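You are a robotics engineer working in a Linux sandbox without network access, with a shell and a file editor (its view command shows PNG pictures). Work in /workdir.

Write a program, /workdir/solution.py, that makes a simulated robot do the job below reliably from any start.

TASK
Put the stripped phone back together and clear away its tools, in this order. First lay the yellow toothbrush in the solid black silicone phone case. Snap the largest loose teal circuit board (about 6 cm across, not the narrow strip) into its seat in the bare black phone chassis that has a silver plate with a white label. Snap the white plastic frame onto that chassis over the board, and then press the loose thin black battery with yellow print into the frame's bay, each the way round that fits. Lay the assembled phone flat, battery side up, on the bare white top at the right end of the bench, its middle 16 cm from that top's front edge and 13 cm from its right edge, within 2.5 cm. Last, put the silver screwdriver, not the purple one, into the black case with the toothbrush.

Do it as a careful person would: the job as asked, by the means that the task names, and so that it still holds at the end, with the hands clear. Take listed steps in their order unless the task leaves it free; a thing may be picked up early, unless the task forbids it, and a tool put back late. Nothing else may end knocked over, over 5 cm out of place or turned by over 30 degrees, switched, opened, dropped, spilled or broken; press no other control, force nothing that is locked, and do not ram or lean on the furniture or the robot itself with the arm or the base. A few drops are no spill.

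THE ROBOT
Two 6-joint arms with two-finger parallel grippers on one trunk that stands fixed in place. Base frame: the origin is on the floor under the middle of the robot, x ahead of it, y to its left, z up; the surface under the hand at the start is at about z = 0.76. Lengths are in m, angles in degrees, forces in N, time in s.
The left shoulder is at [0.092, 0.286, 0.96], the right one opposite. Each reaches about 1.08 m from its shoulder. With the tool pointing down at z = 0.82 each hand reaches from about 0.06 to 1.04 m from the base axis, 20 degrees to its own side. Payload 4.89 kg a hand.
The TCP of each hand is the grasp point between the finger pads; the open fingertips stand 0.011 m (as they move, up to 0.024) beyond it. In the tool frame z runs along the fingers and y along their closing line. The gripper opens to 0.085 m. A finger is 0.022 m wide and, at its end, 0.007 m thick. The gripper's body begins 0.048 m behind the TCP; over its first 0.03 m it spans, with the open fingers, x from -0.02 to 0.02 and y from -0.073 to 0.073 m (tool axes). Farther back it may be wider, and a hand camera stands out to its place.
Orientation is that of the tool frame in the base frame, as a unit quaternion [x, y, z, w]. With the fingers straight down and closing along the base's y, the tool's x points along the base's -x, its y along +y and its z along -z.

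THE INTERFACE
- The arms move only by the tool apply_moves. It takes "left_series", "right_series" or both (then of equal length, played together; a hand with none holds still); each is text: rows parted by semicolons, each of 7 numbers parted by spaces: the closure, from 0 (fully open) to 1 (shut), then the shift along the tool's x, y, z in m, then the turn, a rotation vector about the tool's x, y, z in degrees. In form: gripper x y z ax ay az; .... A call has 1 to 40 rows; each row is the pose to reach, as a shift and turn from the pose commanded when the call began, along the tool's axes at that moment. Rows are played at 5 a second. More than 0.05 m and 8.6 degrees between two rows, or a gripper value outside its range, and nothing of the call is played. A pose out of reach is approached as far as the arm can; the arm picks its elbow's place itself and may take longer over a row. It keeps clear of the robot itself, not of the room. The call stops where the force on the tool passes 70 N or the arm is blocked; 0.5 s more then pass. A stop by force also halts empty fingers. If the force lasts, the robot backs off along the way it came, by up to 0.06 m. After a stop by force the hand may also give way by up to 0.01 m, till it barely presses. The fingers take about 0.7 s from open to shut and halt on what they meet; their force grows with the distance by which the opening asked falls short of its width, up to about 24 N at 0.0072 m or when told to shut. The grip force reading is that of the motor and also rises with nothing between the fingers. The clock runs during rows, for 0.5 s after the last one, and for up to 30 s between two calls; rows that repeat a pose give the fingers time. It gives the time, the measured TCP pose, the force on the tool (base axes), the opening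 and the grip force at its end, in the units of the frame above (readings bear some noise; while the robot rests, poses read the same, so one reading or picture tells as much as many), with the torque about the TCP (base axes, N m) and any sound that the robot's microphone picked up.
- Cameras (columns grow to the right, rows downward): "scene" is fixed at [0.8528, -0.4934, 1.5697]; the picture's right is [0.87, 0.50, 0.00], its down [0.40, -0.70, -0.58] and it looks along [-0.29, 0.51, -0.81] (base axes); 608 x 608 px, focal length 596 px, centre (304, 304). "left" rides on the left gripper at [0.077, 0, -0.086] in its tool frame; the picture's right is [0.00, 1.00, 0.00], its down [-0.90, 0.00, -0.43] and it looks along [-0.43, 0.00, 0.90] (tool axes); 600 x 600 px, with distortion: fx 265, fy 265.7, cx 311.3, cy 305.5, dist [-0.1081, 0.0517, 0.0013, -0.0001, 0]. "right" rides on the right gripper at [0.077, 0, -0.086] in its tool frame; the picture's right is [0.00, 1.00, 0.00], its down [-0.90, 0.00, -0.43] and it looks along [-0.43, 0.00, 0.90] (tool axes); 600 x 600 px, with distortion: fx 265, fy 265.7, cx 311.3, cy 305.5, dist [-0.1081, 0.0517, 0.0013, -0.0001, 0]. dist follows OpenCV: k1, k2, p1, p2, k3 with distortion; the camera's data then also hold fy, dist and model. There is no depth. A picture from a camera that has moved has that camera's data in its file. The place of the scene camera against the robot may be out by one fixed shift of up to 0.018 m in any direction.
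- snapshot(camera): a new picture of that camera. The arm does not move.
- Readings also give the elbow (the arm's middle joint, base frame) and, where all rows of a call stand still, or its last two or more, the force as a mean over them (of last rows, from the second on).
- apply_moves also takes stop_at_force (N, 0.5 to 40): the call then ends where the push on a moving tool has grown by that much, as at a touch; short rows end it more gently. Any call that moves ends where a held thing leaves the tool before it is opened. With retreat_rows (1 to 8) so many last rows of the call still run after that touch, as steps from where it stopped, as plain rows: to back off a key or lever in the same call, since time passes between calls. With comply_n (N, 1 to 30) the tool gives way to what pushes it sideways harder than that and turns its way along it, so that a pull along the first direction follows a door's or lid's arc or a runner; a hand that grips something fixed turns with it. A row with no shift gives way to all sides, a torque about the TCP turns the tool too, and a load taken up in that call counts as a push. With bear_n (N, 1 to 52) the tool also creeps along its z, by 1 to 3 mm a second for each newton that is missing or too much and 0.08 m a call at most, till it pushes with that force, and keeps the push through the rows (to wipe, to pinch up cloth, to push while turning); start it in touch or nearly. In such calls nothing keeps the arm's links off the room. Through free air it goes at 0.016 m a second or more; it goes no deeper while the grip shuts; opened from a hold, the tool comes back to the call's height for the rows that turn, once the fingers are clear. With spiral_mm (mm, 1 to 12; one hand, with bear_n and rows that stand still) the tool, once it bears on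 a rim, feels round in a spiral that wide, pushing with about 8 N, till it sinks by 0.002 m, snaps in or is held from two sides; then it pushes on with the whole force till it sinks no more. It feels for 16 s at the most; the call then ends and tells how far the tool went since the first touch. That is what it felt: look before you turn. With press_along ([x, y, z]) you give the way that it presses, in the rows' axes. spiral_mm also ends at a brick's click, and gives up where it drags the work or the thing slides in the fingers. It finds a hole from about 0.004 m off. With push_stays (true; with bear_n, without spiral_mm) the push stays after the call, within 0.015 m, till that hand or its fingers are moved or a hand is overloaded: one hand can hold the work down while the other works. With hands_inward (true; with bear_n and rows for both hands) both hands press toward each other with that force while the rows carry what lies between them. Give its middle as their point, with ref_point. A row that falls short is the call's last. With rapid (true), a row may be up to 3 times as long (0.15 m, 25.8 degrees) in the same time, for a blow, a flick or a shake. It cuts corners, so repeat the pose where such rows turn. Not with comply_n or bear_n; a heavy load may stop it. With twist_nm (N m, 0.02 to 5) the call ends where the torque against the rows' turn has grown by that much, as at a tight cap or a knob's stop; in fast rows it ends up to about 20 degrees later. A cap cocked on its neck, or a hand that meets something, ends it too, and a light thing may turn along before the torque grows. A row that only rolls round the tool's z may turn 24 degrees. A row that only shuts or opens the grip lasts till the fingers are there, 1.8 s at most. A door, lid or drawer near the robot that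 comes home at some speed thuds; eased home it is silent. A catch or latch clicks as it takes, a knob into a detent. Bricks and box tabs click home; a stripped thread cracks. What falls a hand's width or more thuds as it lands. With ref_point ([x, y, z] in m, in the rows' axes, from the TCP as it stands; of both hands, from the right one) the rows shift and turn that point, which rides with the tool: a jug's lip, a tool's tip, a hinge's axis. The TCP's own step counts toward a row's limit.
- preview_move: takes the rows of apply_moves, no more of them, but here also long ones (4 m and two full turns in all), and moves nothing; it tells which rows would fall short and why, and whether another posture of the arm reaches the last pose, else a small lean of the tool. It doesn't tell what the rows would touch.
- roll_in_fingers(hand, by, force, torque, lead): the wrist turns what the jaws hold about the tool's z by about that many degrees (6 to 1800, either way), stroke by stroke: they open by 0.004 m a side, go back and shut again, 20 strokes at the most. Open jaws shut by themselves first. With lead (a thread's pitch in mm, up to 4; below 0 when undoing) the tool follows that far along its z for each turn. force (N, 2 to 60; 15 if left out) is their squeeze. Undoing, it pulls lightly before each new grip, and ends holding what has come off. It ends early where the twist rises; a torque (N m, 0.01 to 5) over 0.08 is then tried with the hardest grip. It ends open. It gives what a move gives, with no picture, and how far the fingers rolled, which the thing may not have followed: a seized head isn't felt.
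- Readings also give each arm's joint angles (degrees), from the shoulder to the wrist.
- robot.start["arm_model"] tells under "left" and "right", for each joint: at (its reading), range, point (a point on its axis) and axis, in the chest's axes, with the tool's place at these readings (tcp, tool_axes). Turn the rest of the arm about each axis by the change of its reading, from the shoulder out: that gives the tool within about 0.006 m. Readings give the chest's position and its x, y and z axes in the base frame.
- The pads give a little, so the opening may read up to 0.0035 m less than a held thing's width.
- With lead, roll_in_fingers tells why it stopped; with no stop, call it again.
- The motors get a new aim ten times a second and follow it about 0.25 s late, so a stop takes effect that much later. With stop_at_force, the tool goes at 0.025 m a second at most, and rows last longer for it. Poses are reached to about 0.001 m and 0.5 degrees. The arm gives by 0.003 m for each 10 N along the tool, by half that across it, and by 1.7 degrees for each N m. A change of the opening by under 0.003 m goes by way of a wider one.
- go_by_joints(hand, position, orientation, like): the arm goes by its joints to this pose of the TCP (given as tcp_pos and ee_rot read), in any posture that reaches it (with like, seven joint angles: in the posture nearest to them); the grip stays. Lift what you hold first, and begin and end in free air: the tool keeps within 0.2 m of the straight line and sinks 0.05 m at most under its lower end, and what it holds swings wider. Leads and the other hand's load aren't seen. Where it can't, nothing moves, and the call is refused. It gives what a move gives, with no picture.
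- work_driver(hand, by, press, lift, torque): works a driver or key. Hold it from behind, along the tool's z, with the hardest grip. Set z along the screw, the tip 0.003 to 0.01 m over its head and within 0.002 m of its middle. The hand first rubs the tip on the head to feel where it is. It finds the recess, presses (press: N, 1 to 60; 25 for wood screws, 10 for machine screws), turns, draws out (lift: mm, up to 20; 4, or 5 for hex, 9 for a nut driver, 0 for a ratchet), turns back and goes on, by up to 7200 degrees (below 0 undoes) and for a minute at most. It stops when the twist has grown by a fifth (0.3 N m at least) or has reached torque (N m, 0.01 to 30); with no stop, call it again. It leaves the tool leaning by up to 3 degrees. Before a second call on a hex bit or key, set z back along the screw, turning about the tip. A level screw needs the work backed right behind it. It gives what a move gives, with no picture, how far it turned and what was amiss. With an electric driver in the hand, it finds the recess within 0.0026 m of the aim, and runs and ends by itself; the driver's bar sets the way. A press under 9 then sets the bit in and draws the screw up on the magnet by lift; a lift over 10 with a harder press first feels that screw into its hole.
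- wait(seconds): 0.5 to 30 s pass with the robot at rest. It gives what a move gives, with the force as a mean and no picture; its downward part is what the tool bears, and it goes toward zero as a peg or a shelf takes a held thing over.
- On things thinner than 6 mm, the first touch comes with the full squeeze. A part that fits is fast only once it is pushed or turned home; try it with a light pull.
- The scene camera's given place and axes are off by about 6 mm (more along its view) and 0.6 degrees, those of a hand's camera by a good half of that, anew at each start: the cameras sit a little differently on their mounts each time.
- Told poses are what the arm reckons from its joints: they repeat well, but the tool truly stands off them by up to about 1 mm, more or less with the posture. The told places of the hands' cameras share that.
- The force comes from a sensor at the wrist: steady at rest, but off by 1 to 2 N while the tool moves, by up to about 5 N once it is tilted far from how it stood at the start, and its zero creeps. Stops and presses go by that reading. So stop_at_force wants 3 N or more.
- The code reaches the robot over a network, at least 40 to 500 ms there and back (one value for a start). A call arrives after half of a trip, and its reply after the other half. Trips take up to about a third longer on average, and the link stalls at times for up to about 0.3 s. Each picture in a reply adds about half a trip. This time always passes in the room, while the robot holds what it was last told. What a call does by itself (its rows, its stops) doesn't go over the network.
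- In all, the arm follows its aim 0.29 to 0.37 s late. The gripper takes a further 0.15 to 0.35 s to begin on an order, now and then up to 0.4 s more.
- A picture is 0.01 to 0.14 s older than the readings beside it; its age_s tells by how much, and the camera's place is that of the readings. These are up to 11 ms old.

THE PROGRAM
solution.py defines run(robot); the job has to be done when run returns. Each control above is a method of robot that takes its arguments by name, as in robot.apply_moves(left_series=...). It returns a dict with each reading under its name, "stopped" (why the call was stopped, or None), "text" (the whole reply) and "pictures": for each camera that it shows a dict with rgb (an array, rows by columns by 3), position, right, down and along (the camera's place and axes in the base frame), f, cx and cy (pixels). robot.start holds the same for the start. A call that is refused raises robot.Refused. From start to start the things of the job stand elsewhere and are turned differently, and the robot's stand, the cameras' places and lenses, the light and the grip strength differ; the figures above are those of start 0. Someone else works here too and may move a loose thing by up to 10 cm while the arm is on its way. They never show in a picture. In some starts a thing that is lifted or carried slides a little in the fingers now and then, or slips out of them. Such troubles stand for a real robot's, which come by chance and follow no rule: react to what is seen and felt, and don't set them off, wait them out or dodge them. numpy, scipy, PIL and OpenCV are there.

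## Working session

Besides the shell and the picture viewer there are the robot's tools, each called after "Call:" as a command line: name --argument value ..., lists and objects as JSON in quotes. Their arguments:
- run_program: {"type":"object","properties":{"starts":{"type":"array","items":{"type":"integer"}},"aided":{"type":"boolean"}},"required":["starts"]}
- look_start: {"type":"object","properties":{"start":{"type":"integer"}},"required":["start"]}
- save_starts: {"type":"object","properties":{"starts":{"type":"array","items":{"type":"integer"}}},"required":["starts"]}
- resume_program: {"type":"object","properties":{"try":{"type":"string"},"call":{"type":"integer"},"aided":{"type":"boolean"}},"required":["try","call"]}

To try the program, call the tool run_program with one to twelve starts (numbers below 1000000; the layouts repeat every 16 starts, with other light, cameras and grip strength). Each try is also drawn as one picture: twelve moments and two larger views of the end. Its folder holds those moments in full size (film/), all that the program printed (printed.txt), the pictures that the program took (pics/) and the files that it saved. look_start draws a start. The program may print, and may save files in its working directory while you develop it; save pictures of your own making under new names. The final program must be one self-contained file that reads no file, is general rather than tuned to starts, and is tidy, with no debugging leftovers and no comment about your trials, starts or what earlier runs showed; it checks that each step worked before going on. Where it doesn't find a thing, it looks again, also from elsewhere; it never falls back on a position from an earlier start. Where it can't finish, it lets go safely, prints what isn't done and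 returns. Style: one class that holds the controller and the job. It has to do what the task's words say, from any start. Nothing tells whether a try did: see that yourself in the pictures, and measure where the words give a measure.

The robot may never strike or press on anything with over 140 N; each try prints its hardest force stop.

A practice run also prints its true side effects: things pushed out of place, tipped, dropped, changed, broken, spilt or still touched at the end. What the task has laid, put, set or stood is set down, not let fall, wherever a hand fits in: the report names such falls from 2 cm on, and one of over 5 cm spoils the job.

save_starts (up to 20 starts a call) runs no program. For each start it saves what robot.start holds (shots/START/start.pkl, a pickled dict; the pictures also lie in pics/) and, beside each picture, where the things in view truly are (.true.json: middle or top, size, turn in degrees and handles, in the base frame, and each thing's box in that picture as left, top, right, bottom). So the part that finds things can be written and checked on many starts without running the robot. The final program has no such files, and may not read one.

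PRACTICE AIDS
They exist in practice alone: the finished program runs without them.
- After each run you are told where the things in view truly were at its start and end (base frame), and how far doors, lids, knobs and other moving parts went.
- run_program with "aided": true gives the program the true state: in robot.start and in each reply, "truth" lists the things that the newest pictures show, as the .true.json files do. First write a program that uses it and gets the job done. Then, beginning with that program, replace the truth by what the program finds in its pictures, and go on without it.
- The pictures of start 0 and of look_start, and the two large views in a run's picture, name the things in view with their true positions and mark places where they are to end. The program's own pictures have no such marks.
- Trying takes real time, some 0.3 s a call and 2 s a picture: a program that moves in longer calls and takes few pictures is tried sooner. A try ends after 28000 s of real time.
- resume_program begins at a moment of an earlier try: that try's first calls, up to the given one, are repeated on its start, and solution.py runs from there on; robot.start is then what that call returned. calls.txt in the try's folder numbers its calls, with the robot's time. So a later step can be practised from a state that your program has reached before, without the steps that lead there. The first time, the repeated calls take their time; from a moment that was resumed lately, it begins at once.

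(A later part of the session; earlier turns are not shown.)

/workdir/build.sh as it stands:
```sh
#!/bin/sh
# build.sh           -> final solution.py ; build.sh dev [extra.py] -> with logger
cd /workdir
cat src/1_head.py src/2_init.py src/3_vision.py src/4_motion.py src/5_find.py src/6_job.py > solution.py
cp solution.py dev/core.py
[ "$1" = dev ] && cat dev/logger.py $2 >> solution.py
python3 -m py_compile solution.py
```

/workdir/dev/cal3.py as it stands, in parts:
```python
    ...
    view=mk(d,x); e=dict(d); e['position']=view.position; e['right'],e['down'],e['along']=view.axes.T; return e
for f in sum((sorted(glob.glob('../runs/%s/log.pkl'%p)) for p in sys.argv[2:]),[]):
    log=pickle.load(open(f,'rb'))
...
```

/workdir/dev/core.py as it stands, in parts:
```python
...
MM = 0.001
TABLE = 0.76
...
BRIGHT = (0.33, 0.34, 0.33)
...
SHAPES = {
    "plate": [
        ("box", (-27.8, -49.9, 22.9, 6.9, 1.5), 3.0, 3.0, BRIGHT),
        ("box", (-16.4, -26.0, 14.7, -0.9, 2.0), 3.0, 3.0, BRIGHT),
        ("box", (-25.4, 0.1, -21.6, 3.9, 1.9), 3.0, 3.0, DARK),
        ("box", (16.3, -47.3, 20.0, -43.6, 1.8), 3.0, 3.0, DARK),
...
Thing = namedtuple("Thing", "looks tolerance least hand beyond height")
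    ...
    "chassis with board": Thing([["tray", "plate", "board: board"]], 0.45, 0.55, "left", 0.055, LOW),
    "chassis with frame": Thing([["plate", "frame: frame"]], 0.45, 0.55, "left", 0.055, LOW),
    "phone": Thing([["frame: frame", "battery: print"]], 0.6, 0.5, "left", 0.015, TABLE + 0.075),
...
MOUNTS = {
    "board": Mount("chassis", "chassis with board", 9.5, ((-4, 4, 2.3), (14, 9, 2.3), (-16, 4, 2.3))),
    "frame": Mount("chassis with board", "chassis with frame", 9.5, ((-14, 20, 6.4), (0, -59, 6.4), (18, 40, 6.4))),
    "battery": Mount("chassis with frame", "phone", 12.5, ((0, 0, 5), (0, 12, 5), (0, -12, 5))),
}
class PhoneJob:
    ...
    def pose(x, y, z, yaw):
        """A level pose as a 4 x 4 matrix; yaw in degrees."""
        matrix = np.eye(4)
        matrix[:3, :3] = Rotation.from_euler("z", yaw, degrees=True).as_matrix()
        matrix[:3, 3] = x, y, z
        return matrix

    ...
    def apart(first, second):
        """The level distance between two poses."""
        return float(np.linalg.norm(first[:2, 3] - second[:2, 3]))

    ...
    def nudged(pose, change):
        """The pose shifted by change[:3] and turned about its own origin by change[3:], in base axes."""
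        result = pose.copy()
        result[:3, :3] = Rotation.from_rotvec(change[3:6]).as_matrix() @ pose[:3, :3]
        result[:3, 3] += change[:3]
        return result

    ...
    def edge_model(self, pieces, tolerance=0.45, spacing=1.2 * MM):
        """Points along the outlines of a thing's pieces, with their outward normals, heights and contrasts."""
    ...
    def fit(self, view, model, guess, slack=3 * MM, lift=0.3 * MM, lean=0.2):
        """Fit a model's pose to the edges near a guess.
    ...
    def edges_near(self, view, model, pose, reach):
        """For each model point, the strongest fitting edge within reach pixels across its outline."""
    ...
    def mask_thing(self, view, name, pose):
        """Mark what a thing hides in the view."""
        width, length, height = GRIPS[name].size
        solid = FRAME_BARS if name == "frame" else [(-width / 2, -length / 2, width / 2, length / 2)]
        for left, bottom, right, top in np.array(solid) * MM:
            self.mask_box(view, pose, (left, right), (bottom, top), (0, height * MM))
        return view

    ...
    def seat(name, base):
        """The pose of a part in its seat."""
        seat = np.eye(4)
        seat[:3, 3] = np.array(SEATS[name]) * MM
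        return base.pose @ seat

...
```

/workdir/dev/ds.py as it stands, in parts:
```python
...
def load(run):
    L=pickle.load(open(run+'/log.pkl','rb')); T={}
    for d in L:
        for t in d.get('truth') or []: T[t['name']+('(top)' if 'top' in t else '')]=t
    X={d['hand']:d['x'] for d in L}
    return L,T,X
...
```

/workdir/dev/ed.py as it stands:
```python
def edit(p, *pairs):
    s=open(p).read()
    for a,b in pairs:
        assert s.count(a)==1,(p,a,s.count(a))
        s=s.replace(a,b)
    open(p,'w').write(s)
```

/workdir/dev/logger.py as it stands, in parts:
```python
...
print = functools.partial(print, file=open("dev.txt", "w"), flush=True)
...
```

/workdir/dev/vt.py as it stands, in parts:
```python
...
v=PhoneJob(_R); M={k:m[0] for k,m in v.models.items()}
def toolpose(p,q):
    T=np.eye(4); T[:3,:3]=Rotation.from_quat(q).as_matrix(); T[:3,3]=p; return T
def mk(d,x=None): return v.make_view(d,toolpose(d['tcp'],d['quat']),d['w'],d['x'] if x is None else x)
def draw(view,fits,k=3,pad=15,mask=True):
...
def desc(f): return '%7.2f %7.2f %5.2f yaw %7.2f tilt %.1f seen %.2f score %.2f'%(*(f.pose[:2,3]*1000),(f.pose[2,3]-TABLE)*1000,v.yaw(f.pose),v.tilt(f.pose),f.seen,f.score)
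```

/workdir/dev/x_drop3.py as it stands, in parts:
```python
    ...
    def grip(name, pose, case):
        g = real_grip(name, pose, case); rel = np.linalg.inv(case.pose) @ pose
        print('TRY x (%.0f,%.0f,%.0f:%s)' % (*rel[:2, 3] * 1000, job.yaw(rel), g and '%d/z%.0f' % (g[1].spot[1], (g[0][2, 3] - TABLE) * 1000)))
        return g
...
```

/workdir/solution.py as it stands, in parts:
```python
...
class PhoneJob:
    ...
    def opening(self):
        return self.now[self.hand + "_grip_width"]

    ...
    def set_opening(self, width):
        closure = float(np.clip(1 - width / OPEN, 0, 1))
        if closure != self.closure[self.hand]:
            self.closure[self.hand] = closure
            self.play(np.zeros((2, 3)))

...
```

View /workdir/dev/a.png

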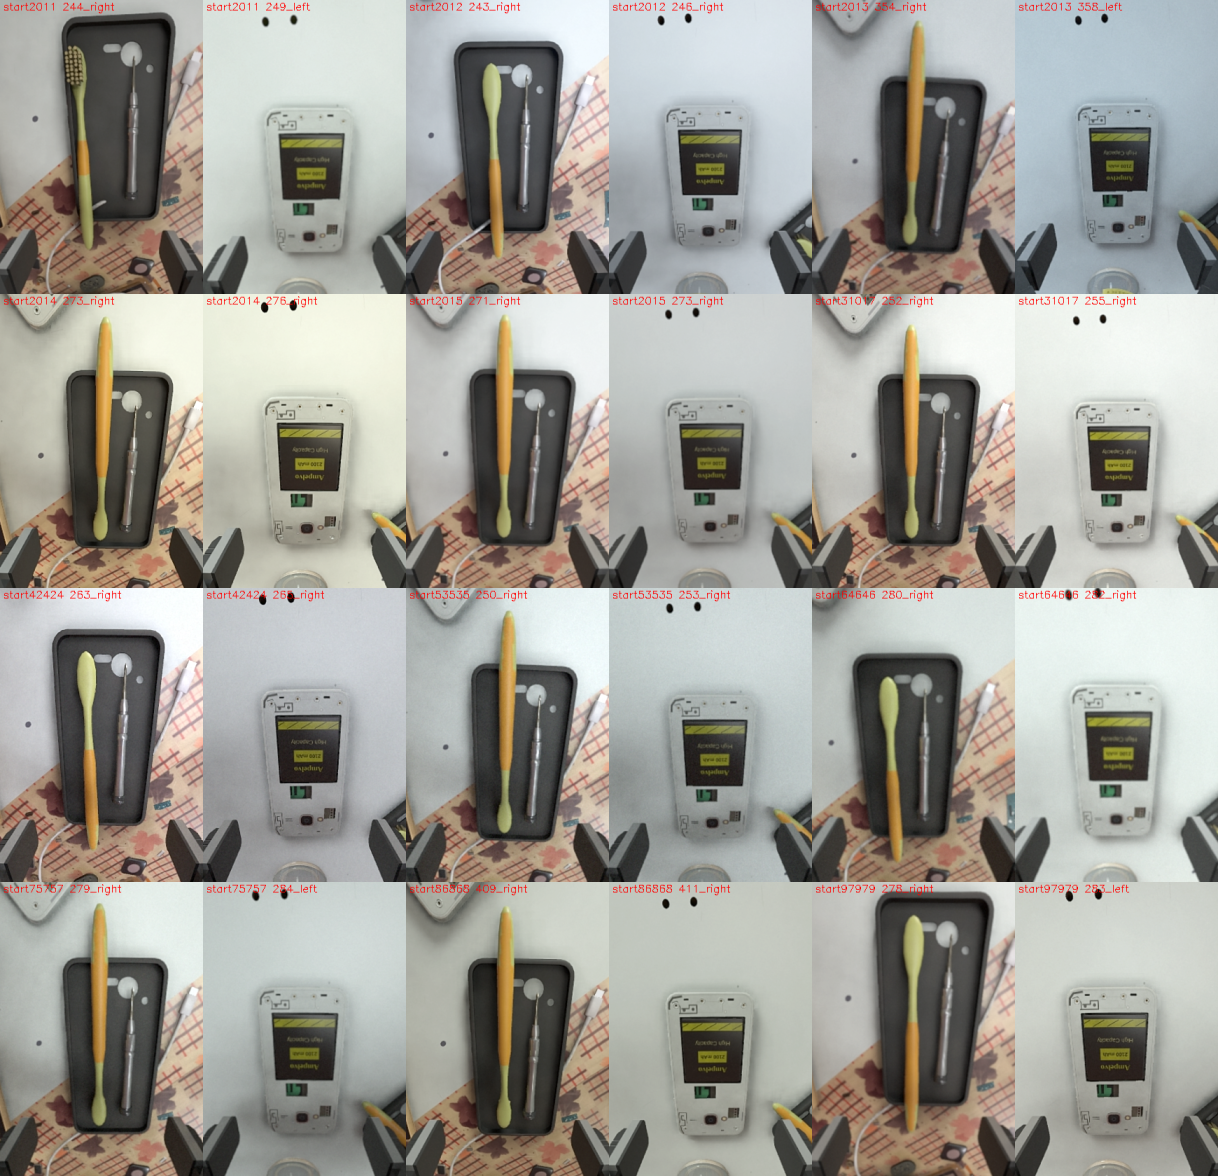

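Call:
run_program --starts '[2013,86868]' --aided true

```text
start 2013: the program ran to its end; ended at 719 s after 343 calls; force stops 0; side effects: none; picture: runs/026_start2013/film.png
truly, at the start (base frame, m): toothbrush middle [0.579, 0.107, 0.768], turned 89.0 degrees; black silicone case top [0.757, -0.036, 0.764], turned 140.0 degrees; phone chassis middle [0.756, 0.205, 0.763], turned -91.0 degrees; white side top top [0.66, -0.185, 0.76], turned -90.0 degrees; silver screwdriver middle [0.697, 0.006, 0.765], turned -63.0 degrees; spray button middle [0.809, -0.197, 0.963], slid to -0.0 (shut 0.0, open 0.005); white spray head middle [0.809, -0.197, 0.857], turned -90.0 degrees; clear spray bottle middle [0.809, -0.197, 0.85], turned -90.0 degrees; white phone frame middle [0.6, 0.29, 0.764], turned -90.0 degrees; large phone battery middle [0.682, 0.471, 0.783], turned -94.0 degrees; main circuit board middle [0.641, 0.131, 0.761], turned -91.0 degrees; opened smartphone middle [0.693, 0.468, 0.782], turned -94.0 degrees; small charging plug middle [0.677, -0.034, 0.763], turned 123.0 degrees; white tablet middle [0.69, 0.475, 0.773], turned -95.0 degrees; phone battery middle [0.79, 0.29, 0.762], turned -90.0 degrees; black tablet middle [0.703, 0.465, 0.764], turned -93.0 degrees
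truly, at the end (base frame, m): toothbrush middle [0.753, -0.061, 0.775], turned 51.0 degrees; black silicone case top [0.757, -0.036, 0.764], turned 141.0 degrees; phone chassis middle [0.669, -0.191, 0.763], turned -90.0 degrees; white side top top [0.66, -0.185, 0.76], turned -90.0 degrees; silver screwdriver middle [0.744, -0.032, 0.769], turned -48.0 degrees; large phone battery middle [0.682, 0.471, 0.783], turned -94.0 degrees; opened smartphone middle [0.693, 0.468, 0.782], turned -94.0 degrees; white tablet middle [0.69, 0.475, 0.773], turned -95.0 degrees; black tablet middle [0.703, 0.465, 0.764], turned -93.0 degrees
truly, parts that move: spray button slides from 0 (shut) to 5 (open) mm: -0 at the start, -0 to -0 on the way, -0 at the end; phone star key slides from 0 (shut) to 1 (open) mm: -0 at the start, -0 to -0 on the way, -0 at the end; silver screwdriver swivel cap turns from 0 (shut) to 360 (open) degrees: -0 at the start, -1.8 to 0.2 on the way, 0.1 at the end; home key flex turns from 0 (shut) to 80 (open) degrees: 0 at the start, 0 to 0 on the way, 0 at the end; phone seven key slides from 0 (shut) to 1 (open) mm: -0 at the start, -0 to -0 on the way, -0 at the end; home key flex turns from 0 (shut) to 80 (open) degrees: 0 at the start, 0 to 0 on the way, 0 at the end; side power key slides from 0 (shut) to 0 (open) mm: -0 at the start, -0 to -0 on the way, -0 at the end; phone zero key slides from 0 (shut) to 1 (open) mm: -0 at the start, -0 to -0 on the way, -0 at the end
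The board was lost.
The board was lost.
The battery was put back.
The battery was put back.
The battery was put back.
The battery was lost.
The battery was put back.

start 86868: the program ran to its end; ended at 485 s after 241 calls; force stops 0; side effects: none; picture: runs/026_start86868/film.png
truly, at the start (base frame, m): toothbrush middle [0.556, -0.055, 0.768], turned -17.0 degrees; black silicone case top [0.807, -0.086, 0.764], turned 140.0 degrees; phone chassis middle [0.813, 0.11, 0.763], turned -91.0 degrees; white side top top [0.71, -0.235, 0.76], turned -90.0 degrees; silver screwdriver middle [0.747, -0.044, 0.765], turned -63.0 degrees; white phone frame middle [0.65, 0.24, 0.764], turned -90.0 degrees; large phone battery middle [0.732, 0.421, 0.783], turned -94.0 degrees; opened smartphone middle [0.743, 0.418, 0.782], turned -94.0 degrees; white tablet middle [0.74, 0.425, 0.773], turned -95.0 degrees; black tablet middle [0.753, 0.415, 0.764], turned -93.0 degrees; spray button middle [0.859, -0.247, 0.963], slid to -0.0 (shut 0.0, open 0.005); white spray head middle [0.859, -0.247, 0.857], turned -90.0 degrees; main circuit board middle [0.691, 0.081, 0.761], turned -91.0 degrees; phone battery middle [0.84, 0.24, 0.762], turned -90.0 degrees; small charging plug middle [0.727, -0.084, 0.763], turned 123.0 degrees; clear spray bottle middle [0.859, -0.247, 0.85], turned -90.0 degrees
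truly, at the end (base frame, m): toothbrush middle [0.804, -0.112, 0.775], turned 49.0 degrees; black silicone case top [0.808, -0.086, 0.764], turned 140.0 degrees; phone chassis middle [0.718, -0.239, 0.763], turned -90.0 degrees; white side top top [0.71, -0.235, 0.76], turned -90.0 degrees; silver screwdriver middle [0.794, -0.081, 0.769], turned -47.0 degrees; large phone battery middle [0.732, 0.421, 0.783], turned -94.0 degrees; steel screw tray middle [0.625, 0.67, 0.766], turned -86.0 degrees; white tablet middle [0.74, 0.425, 0.773], turned -95.0 degrees; opened smartphone middle [0.743, 0.418, 0.782], turned -94.0 degrees; black tablet middle [0.753, 0.415, 0.764], turned -93.0 degrees; purple screwdriver middle [0.495, 0.776, 0.765], turned -86.0 degrees; purple screwdriver swivel cap middle [0.547, 0.783, 0.767], turned to 0.1 degrees (shut 0.0, open 360.0)
truly, parts that move: spray button slides from 0 (shut) to 5 (open) mm: -0 at the start, -0 to -0 on the way, -0 at the end; silver screwdriver swivel cap turns from 0 (shut) to 360 (open) degrees: -0 at the start, -3.3 to -0 on the way, 0 at the end; phone star key slides from 0 (shut) to 1 (open) mm: -0 at the start, -0 to -0 on the way, -0 at the end; phone seven key slides from 0 (shut) to 1 (open) mm: -0 at the start, -0 to -0 on the way, -0 at the end; phone four key slides from 0 (shut) to 1 (open) mm: -0 at the start, -0 to -0 on the way, -0 at the end; phone one key slides from 0 (shut) to 1 (open) mm: -0 at the start, -0 to -0 on the way, -0 at the end; side power key slides from 0 (shut) to 0 (open) mm: -0 at the start, -0 to -0 on the way, -0 at the end; phone call key slides from 0 (shut) to 1 (open) mm: -0 at the start, -0 to -0 on the way, -0 at the end
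The battery was lost.
```

```bash
cd /workdir; ./build.sh; cmp solution.py dev/final_024.py && echo same; grep -n "TRY battery" runs/026_start2013/dev.txt; a=$(grep -n "TRY battery" runs/026_start2013/dev.txt | head -1 | cut -d: -f1); sed -n "$((a-8)),$((a+75))p" runs/026_start2013/dev.txt | cut -c1-150
```

```text
same
268:TRY battery sides
313:TRY battery sides
358:TRY battery sides
403:TRY battery sides
430:TRY battery sides
475:TRY battery sides
  P44 c154 inspect
 sight chassis with frame  757.69  206.06 -0.01 yaw  -90.39 tilt 0.0 seen 1.00 score 0.97
LOCATED chassis with frame  757.69  206.06 -0.01 yaw  -90.39 tilt 0.0 seen 1.00 score 0.97
 sight battery  789.28  290.31  0.00 yaw  -90.09 tilt 0.0 seen 1.00 score 0.81 |  576.20  291.07 11.89 yaw   90.29 tilt 1.8 seen 1.00 score 0.47
   c155 319 l 844.1 290.8 tip 41.1 yaw -0.0 gap -0.2 0.6 -0.2 0.2 w 85.1 Fz 0.6 g 0.0
  P45 c156 inspect
 sight battery  789.61  290.37  0.14 yaw  -90.06 tilt 0.0 seen 1.00 score 0.84
LOCATED battery  789.61  290.37  0.14 yaw  -90.06 tilt 0.0 seen 1.00 score 0.84
TRY battery sides
   c157 321 l 789.5 290.3 tip 41.8 yaw -0.0 gap -0.1 -0.1 0.5 0.2 w 85.1 Fz 1.2 g 0.1
   c158 323 l 789.6 290.3 tip 32.8 yaw 0.0 gap 0.0 -0.1 0.3 0.1 w 56.3 Fz 1.2 g 0.1
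   c159 325 l 789.7 290.5 tip 6.5 yaw -0.0 gap 0.1 0.1 -0.5 0.2 w 56.3 Fz 1.3 g 0.2 6.0
   c160 329 l 789.6 290.4 tip 0.1 yaw 0.1 gap -0.0 -0.0 5.2 0.1 w 56.3 Fz 2.1 g 0.5 3.0 TOUCH
   c161 331 l 789.5 290.7 tip 3.2 yaw 0.1 gap -0.1 0.3 0.1 -0.0 w 56.3 Fz 1.4 g 0.1
   c162 332 l 789.5 290.7 tip 1.8 yaw 0.1 gap -0.1 0.2 0.1 -0.0 w 48.7 Fz 0.7 g 10.8
   c163 334 l 789.5 290.4 tip 24.0 yaw 0.1 gap -0.1 -0.1 0.3 -0.0 w 48.7 Fz 1.2 g 10.2
  P46 c164 check_load
TRUE phone battery [0.79, 0.29, 0.762] -90.0 -> [0.79, 0.29, 0.785] -90.0 tilt 0 HELD
     load fit  789.27  291.04 22.36 yaw  -90.26 tilt 0.3 seen 0.81 score 0.78
     load fit  789.70  291.03 22.18 yaw  -90.20 tilt 0.1 seen 0.81 score 0.64
 HOLD battery [ -0.2   0.6 -22.6] yaw -90.4 tilt 0.3 moved [-0.3  0.9  0.2]
PICK battery True
   c165 337 l 735.1 207.9 tip 23.1 yaw -0.1 gap -0.6 0.1 -0.5 -0.4 w 48.7 Fz 0.2 g 10.7
  P47 c166 check_load
TRUE phone battery [0.79, 0.29, 0.785] -90.0 -> [0.736, 0.208, 0.784] -91.0 tilt 0 HELD
     load fit  736.19  208.47 21.58 yaw  -90.32 tilt 0.2 seen 0.80 score 0.78
     load fit  735.30  208.47 22.51 yaw  -90.36 tilt 1.6 seen 0.80 score 0.81
 HOLD battery [  1.    0.6 -22.5] yaw -89.9 tilt 0.1 moved [ 1.3 -0.1  0.1]
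 follow chassis with frame  757.20  206.41  0.16 yaw  -90.41 tilt 0.0 seen 0.27 score 0.78
   c167 339 l 734.3 208.5 tip 13.8 yaw -0.5 gap 0.3 0.3 -0.2 0.1 w 48.7 Fz 0.7 g 10.6
  P48 c168 check_load
TRUE phone battery [0.736, 0.208, 0.784] -91.0 -> [0.735, 0.208, 0.775] -91.0 tilt 0 HELD
     load fit  733.84  209.05 12.54 yaw  -90.51 tilt 0.3 seen 0.80 score 0.72
     load fit  733.48  209.08 13.11 yaw  -90.29 tilt 0.6 seen 0.80 score 0.69
 HOLD battery [ -0.5   0.5 -22.3] yaw -90.0 tilt 0.3 moved [-1.5 -0.   0.3]
 sight chassis with frame 
 follow chassis with frame None
   c169 343 l 734.2 208.4 tip 23.2 yaw -0.5 gap -0.1 -0.1 -0.1 0.0 w 48.7 Fz 0.2 g 10.5
   c170 345 l 790.4 289.7 tip 23.2 yaw -0.1 gap 0.3 -0.1 -0.1 -0.5 w 48.7 Fz 1.1 g 11.2
   c171 352 l 790.1 289.8 tip 1.8 yaw -0.5 gap -0.1 0.0 8.5 -0.3 w 48.7 Fz 1.9 g 10.9 3.0 TOUCH
   c172 354 l 790.1 289.8 tip 3.2 yaw -0.3 gap 0.0 0.0 0.0 0.6 w 56.3 Fz 1.0 g 0.0
   c173 356 l 790.2 289.9 tip 31.2 yaw -0.2 gap 0.1 0.1 -0.0 0.4 w 56.3 Fz 0.4 g 0.1
The battery was put back.
   c174 358 l 812.1 205.9 tip 32.5 yaw -0.4 gap -0.1 -0.1 0.1 -0.0 w 56.3 Fz 1.5 g 0.1
   c175 360 l 812.1 206.1 tip 41.4 yaw -0.4 gap -0.1 0.1 0.1 -0.0 w 85.1 Fz 1.4 g 0.1
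  P49 c176 inspect
TRUE phone battery [0.735, 0.208, 0.775] -91.0 -> [0.791, 0.29, 0.762] -90.0 tilt 0 
 sight chassis with frame  757.59  206.03  0.01 yaw  -90.37 tilt 0.0 seen 1.00 score 0.96
LOCATED chassis with frame  757.59  206.03  0.01 yaw  -90.37 tilt 0.0 seen 1.00 score 0.96
   c177 364 l 844.4 290.0 tip 41.5 yaw -0.5 gap -0.2 0.1 0.2 0.0 w 85.1 Fz 0.3 g 0.0
  P50 c178 inspect
 sight battery  790.12  289.98  0.17 yaw  -90.11 tilt 0.0 seen 1.00 score 0.85
LOCATED battery  790.12  289.98  0.17 yaw  -90.11 tilt 0.0 seen 1.00 score 0.85
TRY battery sides
   c179 366 l 790.0 289.6 tip 41.4 yaw -0.1 gap -0.1 -0.4 0.1 0.2 w 85.1 Fz 0.9 g 0.1
   c180 368 l 790.1 289.6 tip 32.4 yaw -0.0 gap 0.0 -0.3 -0.0 0.2 w 56.3 Fz 0.9 g 0.1
   c181 370 l 790.2 289.8 tip 6.8 yaw -0.1 gap 0.1 -0.2 -0.2 0.2 w 56.3 Fz 1.5 g 0.2 6.0
   c182 374 l 789.9 290.1 tip 0.1 yaw 0.1 gap -0.2 0.2 5.1 0.2 w 56.3 Fz 2.0 g 0.3 3.0 TOUCH
   c183 375 l 790.1 290.0 tip 2.9 yaw 0.1 gap 0.2 -0.1 -0.2 -0.0 w 56.3 Fz 1.1 g 0.1
   c184 377 l 790.0 290.0 tip 1.4 yaw 0.1 gap 0.0 -0.1 -0.2 -0.0 w 48.7 Fz 0.9 g 10.2
   c185 379 l 790.0 290.0 tip 23.5 yaw 0.1 gap 0.0 -0.1 -0.1 -0.0 w 48.7 Fz 0.2 g 10.7
  P51 c186 check_load
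TRUE phone battery [0.791, 0.29, 0.762] -90.0 -> [0.791, 0.29, 0.785] -90.0 tilt 0 HELD
     load fit  790.21  290.74 22.12 yaw  -90.13 tilt 0.2 seen 0.81 score 0.68
     load fit  790.15  290.70 22.97 yaw  -89.81 tilt 1.5 seen 0.80 score 0.65
 HOLD battery [  0.2   0.8 -22.4] yaw -90.2 tilt 0.1 moved [0.1 0.8 0. ]
PICK battery True
   c187 382 l 734.9 208.1 tip 22.9 yaw -0.2 gap -0.3 0.5 -0.5 -0.2 w 48.7 Fz 0.5 g 10.4
  P52 c188 check_load
TRUE phone battery [0.791, 0.29, 0.785] -90.0 -> [0.736, 0.208, 0.784] -90.0 tilt 0 HELD
     load fit  736.32  208.84 21.47 yaw  -89.94 tilt 0.3 seen 0.79 score 0.74
     load fit  735.83  208.77 22.07 yaw  -90.15 tilt 1.4 seen 0.78 score 0.72
 HOLD battery [  1.4   0.8 -22.4] yaw -89.6 tilt 0.2 moved [ 1.2  0.  -0.1]
 follow chassis with frame  757.66  206.45  0.15 yaw  -90.40 tilt 0.0 seen 0.27 score 0.79
   c189 384 l 733.4 208.1 tip 14.0 yaw -0.8 gap -0.6 0.1 0.1 -0.1 w 48.7 Fz 0.9 g 10.8
  P53 c190 check_load
TRUE phone battery [0.736, 0.208, 0.784] -90.0 -> [0.734, 0.208, 0.775] -91.0 tilt 0 HELD
     load fit  733.57  208.67 12.74 yaw  -90.67 tilt 0.0 seen 0.80 score 0.67
     load fit  733.09  208.71 13.35 yaw  -90.58 tilt 0.9 seen 0.80 score 0.60
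 HOLD battery [  0.2   0.6 -22.3] yaw -89.8 tilt 0.0 moved [-1.3 -0.2  0.2]
 sight chassis with frame 
 follow chassis with frame None
   c191 387 l 733.7 208.2 tip 23.4 yaw -0.9 gap 0.3 0.1 0.1 -0.0 w 48.7 Fz 0.7 g 10.0
   c192 390 l 790.1 289.4 tip 23.4 yaw -0.4 gap 0.2 -0.0 0.1 -0.1 w 48.7 Fz 0.9 g 10.6
```

```bash
cd /workdir/dev; cat > fo1.py <<'E'
from vt import *
log=pickle.load(open(sys.argv[1]+'/log.pkl','rb'))
ims=[]
for i in map(int,sys.argv[2].split(',')):
    d=log[i]; view=mk(d); T=toolpose(d['tcp'],d['quat'])@d['load'][1]
    f=v.fit(view,M['battery'],T,lift=0.5*MM,lean=0.5)
    v.mask_thing(view,'battery',f.pose)
    g=v.fit(view,M['chassis with frame'],d['known']['chassis with frame']); print(i,desc(g))
    e=v.edges_near(view,g.model,g.pose,2.5); print('  visible worth share %.2f'%(g.model.worth[e.visible].sum()/g.model.worth.sum()))
    ims.append(draw(view,[g],k=2,pad=None)[330:1050,380:860])
cv2.imwrite('a.png',np.hstack(ims)[...,::-1])
E
python3 fo1.py ../runs/026_start2013 47,48,53; grep -h "follow chassis with frame" ../runs/021_*/dev.txt ../runs/026_*/dev.txt | awk '{print $(NF-2), $NF}' | sort | tr '\n' ';'
```

```text
47  757.20  206.41  0.16 yaw  -90.41 tilt 0.0 seen 0.27 score 0.78
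  visible worth share 0.24
48  757.18  206.34  0.21 yaw  -90.48 tilt 0.0 seen 0.19 score 0.47
  visible worth share 0.15
53  757.31  206.41  0.22 yaw  -90.42 tilt 0.0 seen 0.19 score 0.51
  visible worth share 0.15
0.23 0.60;0.23 0.68;0.24 0.64;0.25 0.75;0.26 0.69;0.27 0.68;0.27 0.68;0.27 0.78;0.27 0.79;0.28 0.79;0.28 0.80;0.28 0.80;0.30 0.73;0.30 0.81;0.31 0.72;0.31 0.82;0.32 0.68;0.32 0.74;0.32 0.74;0.32 0.79;0.34 0.78;0.34 0.79;0.35 0.75;0.35 0.75;0.35 0.79;0.36 0.75;0.36 0.76;0.41 0.56;0.41 0.77;0.42 0.77;0.45 0.80;0.46 0.96;0.80 0.95;with None;with None;with None;with None;
```

View /workdir/dev/a.png

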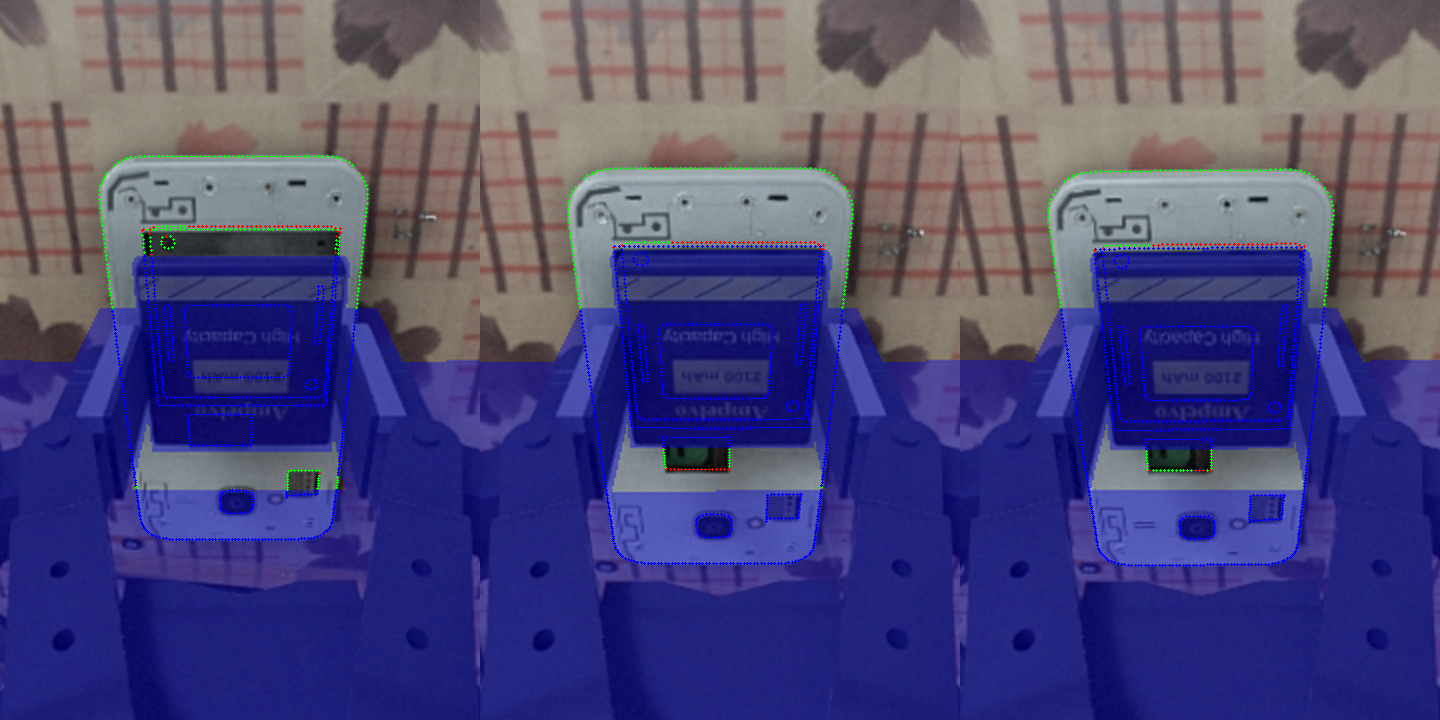

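```bash
cd /workdir/dev; cat > fo2.py <<'E'
from vt import *
import glob, collections
rng=np.random.default_rng(0)
def raw(f):
    view,model=f.view,f.model
    scale=view.focal[0]/np.linalg.norm(f.pose[:3,3]-view.position); finest=max(2*model.tolerance*scale,2.0)
    e=v.edges_near(view,model,f.pose,finest+.5); hits=e.found&e.aligned&(np.abs(e.offset)<finest/2)
    return model.worth[hits].sum()/model.worth.sum(), model.worth[e.visible].sum()/model.worth.sum()
SHAPES['marks']=SHAPES['plate'][1:]
alt=v.edge_model(['marks','frame: frame'],0.45)
R=collections.defaultdict(list); W=collections.defaultdict(list)
for fn in sum((sorted(glob.glob('../runs/%s/log.pkl'%p)) for p in sys.argv[1:]),[]):
    for i,d in enumerate(pickle.load(open(fn,'rb'))):
        if d['name']!='check_load' or d['load'][0] not in MOUNTS: continue
        name=d['load'][0]; base=MOUNTS[name].base; T=toolpose(d['tcp'],d['quat'])@d['load'][1]; B=d['known'][base]
        if v.apart(T,v.seat(name,SimpleNamespace(pose=B)))>4*MM: continue
        view=mk(d); f=v.fit(view,M[name],T,lift=0.5*MM,lean=0.5); v.mask_thing(view,name,f.pose)
        low=T[2,3]-TABLE<0.016
        for key,model in [(base,M[base])]+([('alt',alt)] if name=='battery' else []):
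            g=v.fit(view,model,B); R[key,low].append((*raw(g),g.score,v.apart(g.pose,B)*1000))
            for _ in range(3):
                a=rng.uniform(0,6.3); s=rng.uniform(0.02,0.1)
                # the thing is really here, the model is tried at a wrong place
                w=v.fit(view,model,v.nudged(B,[s*np.cos(a),s*np.sin(a),0,0,0,0])); W[key,low].append((*raw(w),w.score))
for k in sorted(R):
    r=np.array(R[k]); w=np.array(W[k]); q=lambda x:np.percentile(x,[0,5,50,95,100]).round(2)
    print(k,len(r),'vis',q(r[:,1]),'score',q(r[:,2]),'floor.1',q(r[:,0]/np.maximum(r[:,1],.1)),'moved',q(r[:,3])[2:])
    print('     wrong: score',q(w[:,2])[2:],'floor.1',q(w[:,0]/np.maximum(w[:,1],.1))[2:])
E
python3 fo2.py '021_*' '026_*' '020_*' '017_*' '016_*'
```

```text
Traceback (most recent call last):
  File "/workdir/dev/fo2.py", line 15, in <module>
    name=d['load'][0]; base=MOUNTS[name].base; T=toolpose(d['tcp'],d['quat'])@d['load'][1]; B=d['known'][base]
                                                                                              ~~~~~~~~~~^^^^^^
KeyError: 'chassis with board'
```

```bash
cd /workdir/dev; sed -i "s/; B=d\['known'\]\[base\]/; B=d['known'].get(base)\n        if B is None: continue/" fo2.py; python3 fo2.py '021_*' '026_*' '020_*' '017_*'
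```

```text
('alt', np.False_) 21 vis [0.23 0.23 0.35 0.4  0.48] score [0.82 0.84 0.88 0.96 0.96] floor.1 [0.82 0.84 0.88 0.96 0.96] moved [0.35 0.61 0.62]
     wrong: score [0.12 0.2  0.23] floor.1 [0.13 0.23 0.31]
('alt', np.True_) 22 vis [0.13 0.13 0.23 0.36 0.42] score [0.51 0.52 0.81 0.85 0.87] floor.1 [0.63 0.69 0.81 0.87 0.94] moved [0.26 0.52 0.84]
     wrong: score [0.1  0.19 0.24] floor.1 [0.11 0.19 0.27]
('chassis', np.False_) 21 vis [0.39 0.39 0.66 0.66 0.67] score [0.1  0.17 0.91 0.92 0.92] floor.1 [0.1  0.17 0.91 0.92 0.92] moved [0.26 2.2  3.02]
     wrong: score [0.12 0.19 0.22] floor.1 [0.12 0.19 0.22]
('chassis', np.True_) 19 vis [0.34 0.34 0.62 0.64 0.64] score [0.82 0.84 0.91 0.92 0.93] floor.1 [0.82 0.84 0.91 0.92 0.93] moved [0.2  0.36 0.4 ]
     wrong: score [0.1  0.2  0.25] floor.1 [0.1  0.23 0.25]
('chassis with board', np.False_) 19 vis [0.35 0.36 0.38 0.39 0.39] score [0.28 0.82 0.94 0.96 0.96] floor.1 [0.28 0.82 0.94 0.96 0.96] moved [0.21 0.57 1.24]
     wrong: score [0.12 0.19 0.24] floor.1 [0.12 0.23 0.26]
('chassis with board', np.True_) 18 vis [0.31 0.31 0.32 0.35 0.35] score [0.98 0.98 0.99 1.   1.  ] floor.1 [0.98 0.98 0.99 1.   1.  ] moved [0.19 0.37 0.41]
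     wrong: score [0.1  0.19 0.23] floor.1 [0.12 0.19 0.23]
('chassis with frame', np.False_) 21 vis [0.24 0.24 0.34 0.39 0.46] score [0.7  0.74 0.79 0.82 0.82] floor.1 [0.7  0.74 0.79 0.82 0.82] moved [0.35 0.62 0.63]
     wrong: score [0.13 0.24 0.33] floor.1 [0.13 0.28 0.33]
('chassis with frame', np.True_) 22 vis [0.15 0.15 0.24 0.35 0.4 ] score [0.47 0.48 0.68 0.78 0.81] floor.1 [0.56 0.61 0.69 0.78 0.81] moved [0.26 0.46 0.57]
     wrong: score [0.1  0.18 0.23] floor.1 [0.11 0.2  0.23]
```

```bash
cd /workdir; python3 - <<'E'
import sys; sys.path.insert(0,'dev')
from ed import edit
import glob
g=lambda s:glob.glob('src/%s*'%s)[0]
edit(g('1_head'),
('''        ("box", (-27.8, -49.9, 22.9, 6.9, 1.5), 3.0, 3.0, BRIGHT),
''','''        ("box", (-27.8, -49.9, 22.9, 6.9, 1.5), 3.0, 3.0, BRIGHT),
    ],
    "label": [
'''),
('''Thing([["tray", "plate", "board seat"]]''','''Thing([["tray", "plate", "label", "board seat"]]'''),
('''Thing([["tray", "plate", "board: board"]]''','''Thing([["tray", "plate", "label", "board: board"]]'''),
('''Thing([["plate", "frame: frame"]]''','''Thing([["label", "frame: frame"]]'''))
edit(g('3_vision'),('0.2 * model.worth.sum())','0.1 * model.worth.sum())'))
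edit(g('6_job'),
('''        if again.score <= least:
''','''        if again.score < 0.85 * least:
'''))
E
./build.sh; cd dev; sed -i "s/^SHAPES\['marks'\].*/SHAPES['marks']=SHAPES['label']/" fo2.py; python3 fo2.py '021_*' '026_*' | grep -v -A1 "^('alt" | grep -v '^--' | cut -c1-130; grep -h "follow case" ../runs/021_*/dev.txt ../runs/026_*/dev.txt | awk '{print $NF}' | sort | tr '\n' ' '
python3 - <<'E'
import cv2,glob,numpy as np
P=sorted(glob.glob('/workdir/runs/025_start2011/pics/*right.png'))
print([p[-13:-10] for p in P])
E
```

```text
     wrong: score [0.13 0.25 0.31] floor.1 [0.13 0.25 0.31]
('alt', np.True_) 18 vis [0.13 0.13 0.22 0.37 0.42] score [0.63 0.68 0.81 0.88 0.94] floor.1 [0.63 0.68 0.81 0.88 0.94] moved [0.2
     wrong: score [0.11 0.2  0.27] floor.1 [0.11 0.2  0.27]
('chassis', np.False_) 14 vis [0.39 0.39 0.65 0.66 0.67] score [0.83 0.84 0.91 0.92 0.92] floor.1 [0.83 0.84 0.91 0.92 0.92] moved
     wrong: score [0.12 0.22 0.22] floor.1 [0.12 0.22 0.22]
('chassis', np.True_) 14 vis [0.34 0.34 0.62 0.64 0.64] score [0.82 0.84 0.91 0.92 0.93] floor.1 [0.82 0.84 0.91 0.92 0.93] moved 
     wrong: score [0.11 0.25 0.25] floor.1 [0.11 0.25 0.25]
('chassis with board', np.False_) 14 vis [0.35 0.37 0.38 0.39 0.39] score [0.88 0.89 0.94 0.96 0.96] floor.1 [0.88 0.89 0.94 0.96 
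     wrong: score [0.12 0.22 0.26] floor.1 [0.12 0.22 0.26]
('chassis with board', np.True_) 14 vis [0.31 0.31 0.32 0.35 0.35] score [0.98 0.98 0.99 1.   1.  ] floor.1 [0.98 0.98 0.99 1.   1
     wrong: score [0.12 0.2  0.23] floor.1 [0.12 0.2  0.23]
('chassis with frame', np.False_) 17 vis [0.23 0.23 0.32 0.42 0.48] score [0.84 0.85 0.88 0.96 0.96] floor.1 [0.84 0.85 0.88 0.96 
     wrong: score [0.14 0.31 0.41] floor.1 [0.14 0.31 0.41]
('chassis with frame', np.True_) 18 vis [0.13 0.13 0.22 0.37 0.42] score [0.63 0.68 0.81 0.88 0.94] floor.1 [0.63 0.68 0.81 0.88 0
     wrong: score [0.13 0.21 0.27] floor.1 [0.13 0.21 0.27]
0.84 0.88 0.88 0.89 0.89 0.89 0.89 0.89 0.89 0.90 0.90 0.91 0.91 0.92 0.92 0.93 0.93 0.93 0.94 0.94 0.94 0.94 0.94 0.95 0.95 0.96 0.96 0.96 ['000', '004', '008', '010', '013', '015', '019', '023', '026', '028', '031', '040', '043', '045', '047', '049', '052', '054', '056', '058', '061', '063', '072', '074', '217', '219', '228', '230', '238', '240', '242', '244']
```

```bash
cd /workdir; python3 - <<'E'
import cv2,glob,numpy as np
ims=[]
for n in ('031','061','063','072','074','244'):
    im=cv2.imread(f'runs/025_start2011/pics/{n}_right.png')[10:510,150:470]; im=(255*(im/255.)**0.8).astype(np.uint8)
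    ims.append(cv2.putText(im,n,(4,14),0,0.5,(0,0,255),1))
cv2.imwrite('dev/a.png',np.hstack(ims))
E
```

```text
(no output)
```

View /workdir/dev/a.png

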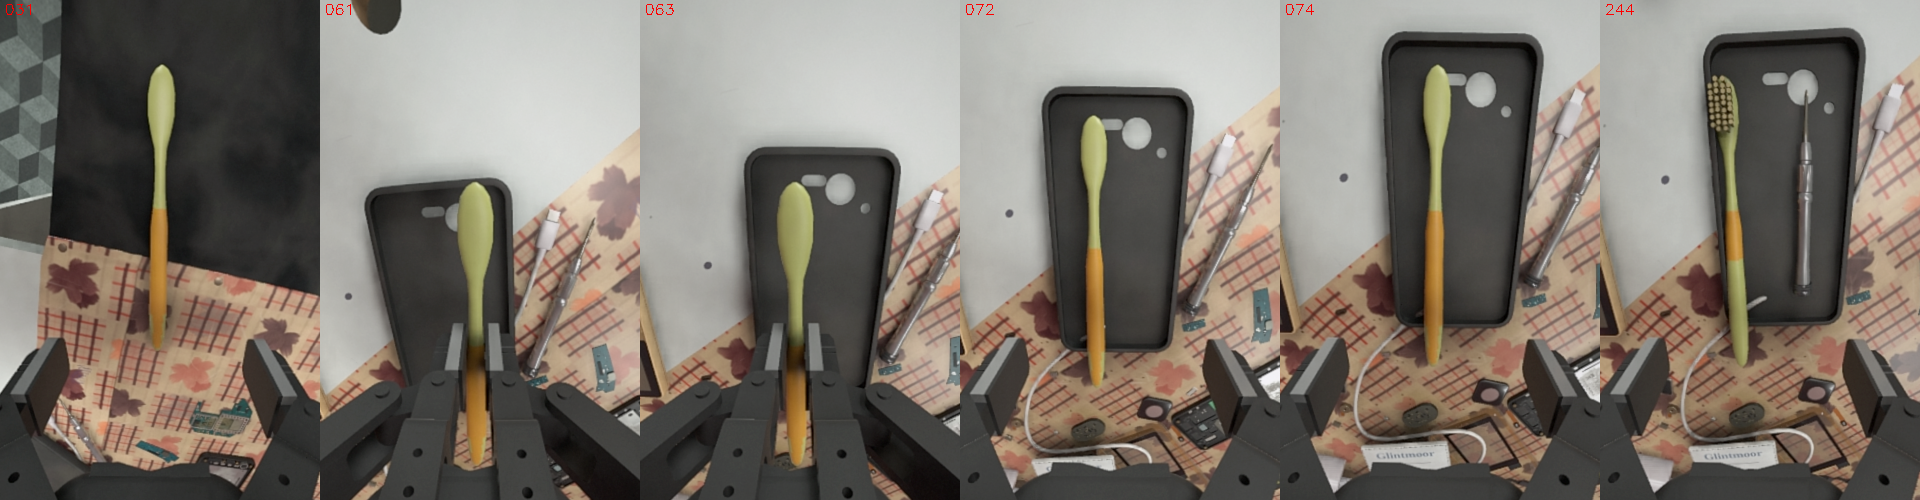

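```bash
cd /workdir; python3 - <<'E'
import cv2,glob,numpy as np
rows=[]
for r in ('025_start2011','024_start2010'):
    P=sorted(glob.glob(f'runs/{r}/pics/*right.png'))
    P=P[-9:-2]
    ims=[]
    for p in P:
        im=cv2.imread(p)[10:510,130:490]; im=(255*(im/255.)**0.8).astype(np.uint8)
        ims.append(cv2.putText(cv2.resize(im,None,fx=.7,fy=.7,interpolation=cv2.INTER_AREA),r[-4:]+' '+p[-13:-10],(4,14),0,0.5,(0,0,255),1))
    rows.append(np.hstack(ims))
cv2.imwrite('dev/a.png',np.vstack(rows))
E
```

```text
(no output)
```

View /workdir/dev/a.png

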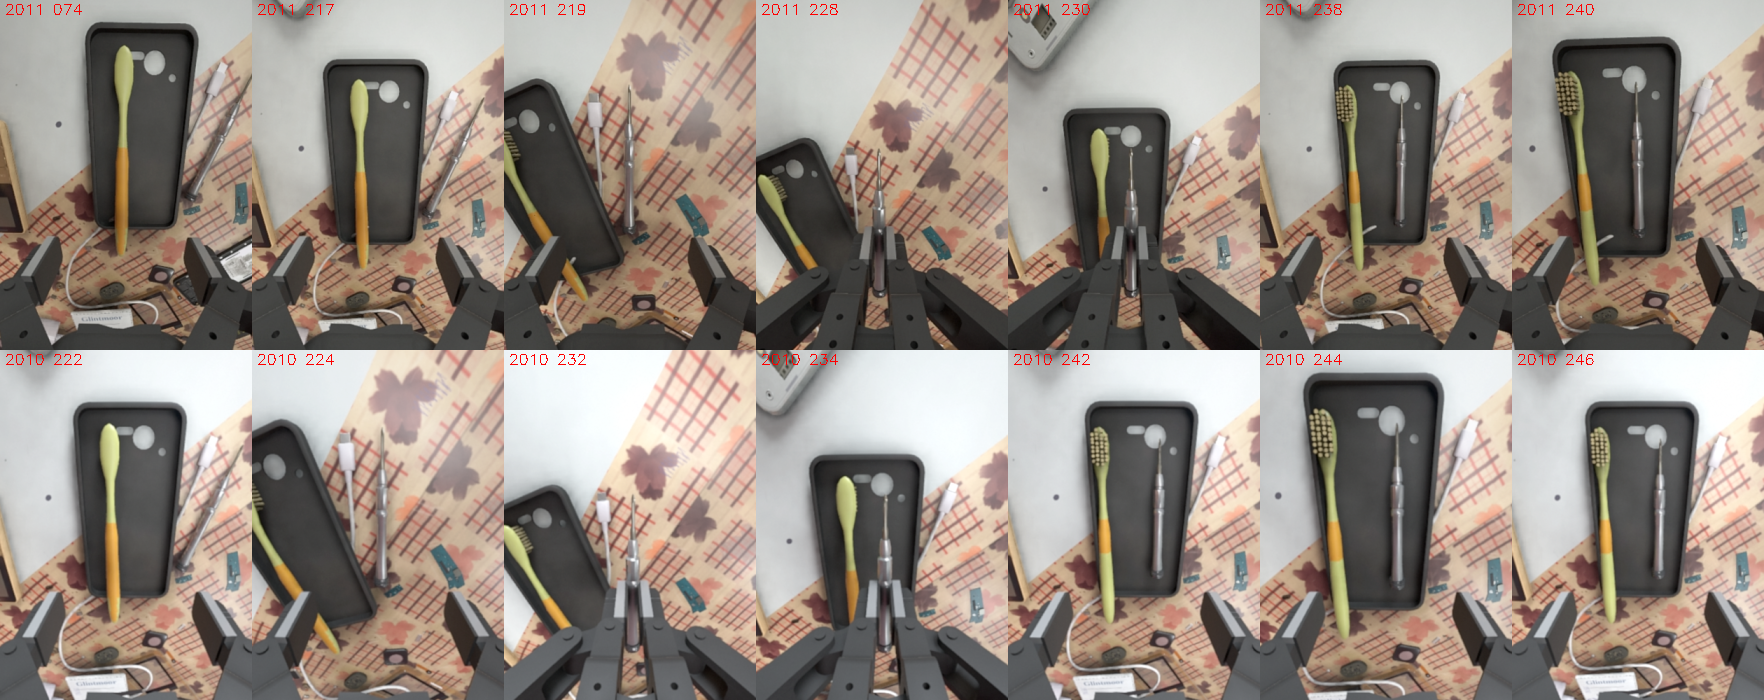

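```bash
cd /workdir; python3 - <<'E'
import sys; sys.path.insert(0,'dev')
from ed import edit
import glob
g=lambda s:glob.glob('src/%s*'%s)[0]
edit(g('6_job'),
('''        before, self.load = self.load.grip.before, None
        self.set_opening(max(before * MM, self.opening() + 4 * MM))
''','''        self.load = None
        self.set_opening(self.opening() + 7 * MM)
'''),
('spot = 13 * self.free_half','spot = 14 * self.free_half'))
E
./build.sh; diff dev/final_024.py solution.py; awk 'length>120' solution.py | wc -l
```

```text
56a57,58
>     ],
>     "label": [
144,146c146,148
<     "chassis": Thing([["tray", "plate", "board seat"]], 0.45, 0.55, "left", 0.055, LOW),
<     "chassis with board": Thing([["tray", "plate", "board: board"]], 0.45, 0.55, "left", 0.055, LOW),
<     "chassis with frame": Thing([["plate", "frame: frame"]], 0.45, 0.55, "left", 0.055, LOW),
---
>     "chassis": Thing([["tray", "plate", "label", "board seat"]], 0.45, 0.55, "left", 0.055, LOW),
>     "chassis with board": Thing([["tray", "plate", "label", "board: board"]], 0.45, 0.55, "left", 0.055, LOW),
>     "chassis with frame": Thing([["label", "frame: frame"]], 0.45, 0.55, "left", 0.055, LOW),
410c412
<         score = model.worth[hits].sum() / max(model.worth[edges.visible].sum(), 0.2 * model.worth.sum())
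---
>         score = model.worth[hits].sum() / max(model.worth[edges.visible].sum(), 0.1 * model.worth.sum())
954,955c956,957
<         before, self.load = self.load.grip.before, None
<         self.set_opening(max(before * MM, self.opening() + 4 * MM))
---
>         self.load = None
>         self.set_opening(self.opening() + 7 * MM)
986c988
<         if again.score <= least:
---
>         if again.score < 0.85 * least:
1078c1080
<         spot = 13 * self.free_half, -21 * head if name == "toothbrush" else 0, 0
---
>         spot = 14 * self.free_half, -21 * head if name == "toothbrush" else 0, 0
0
```

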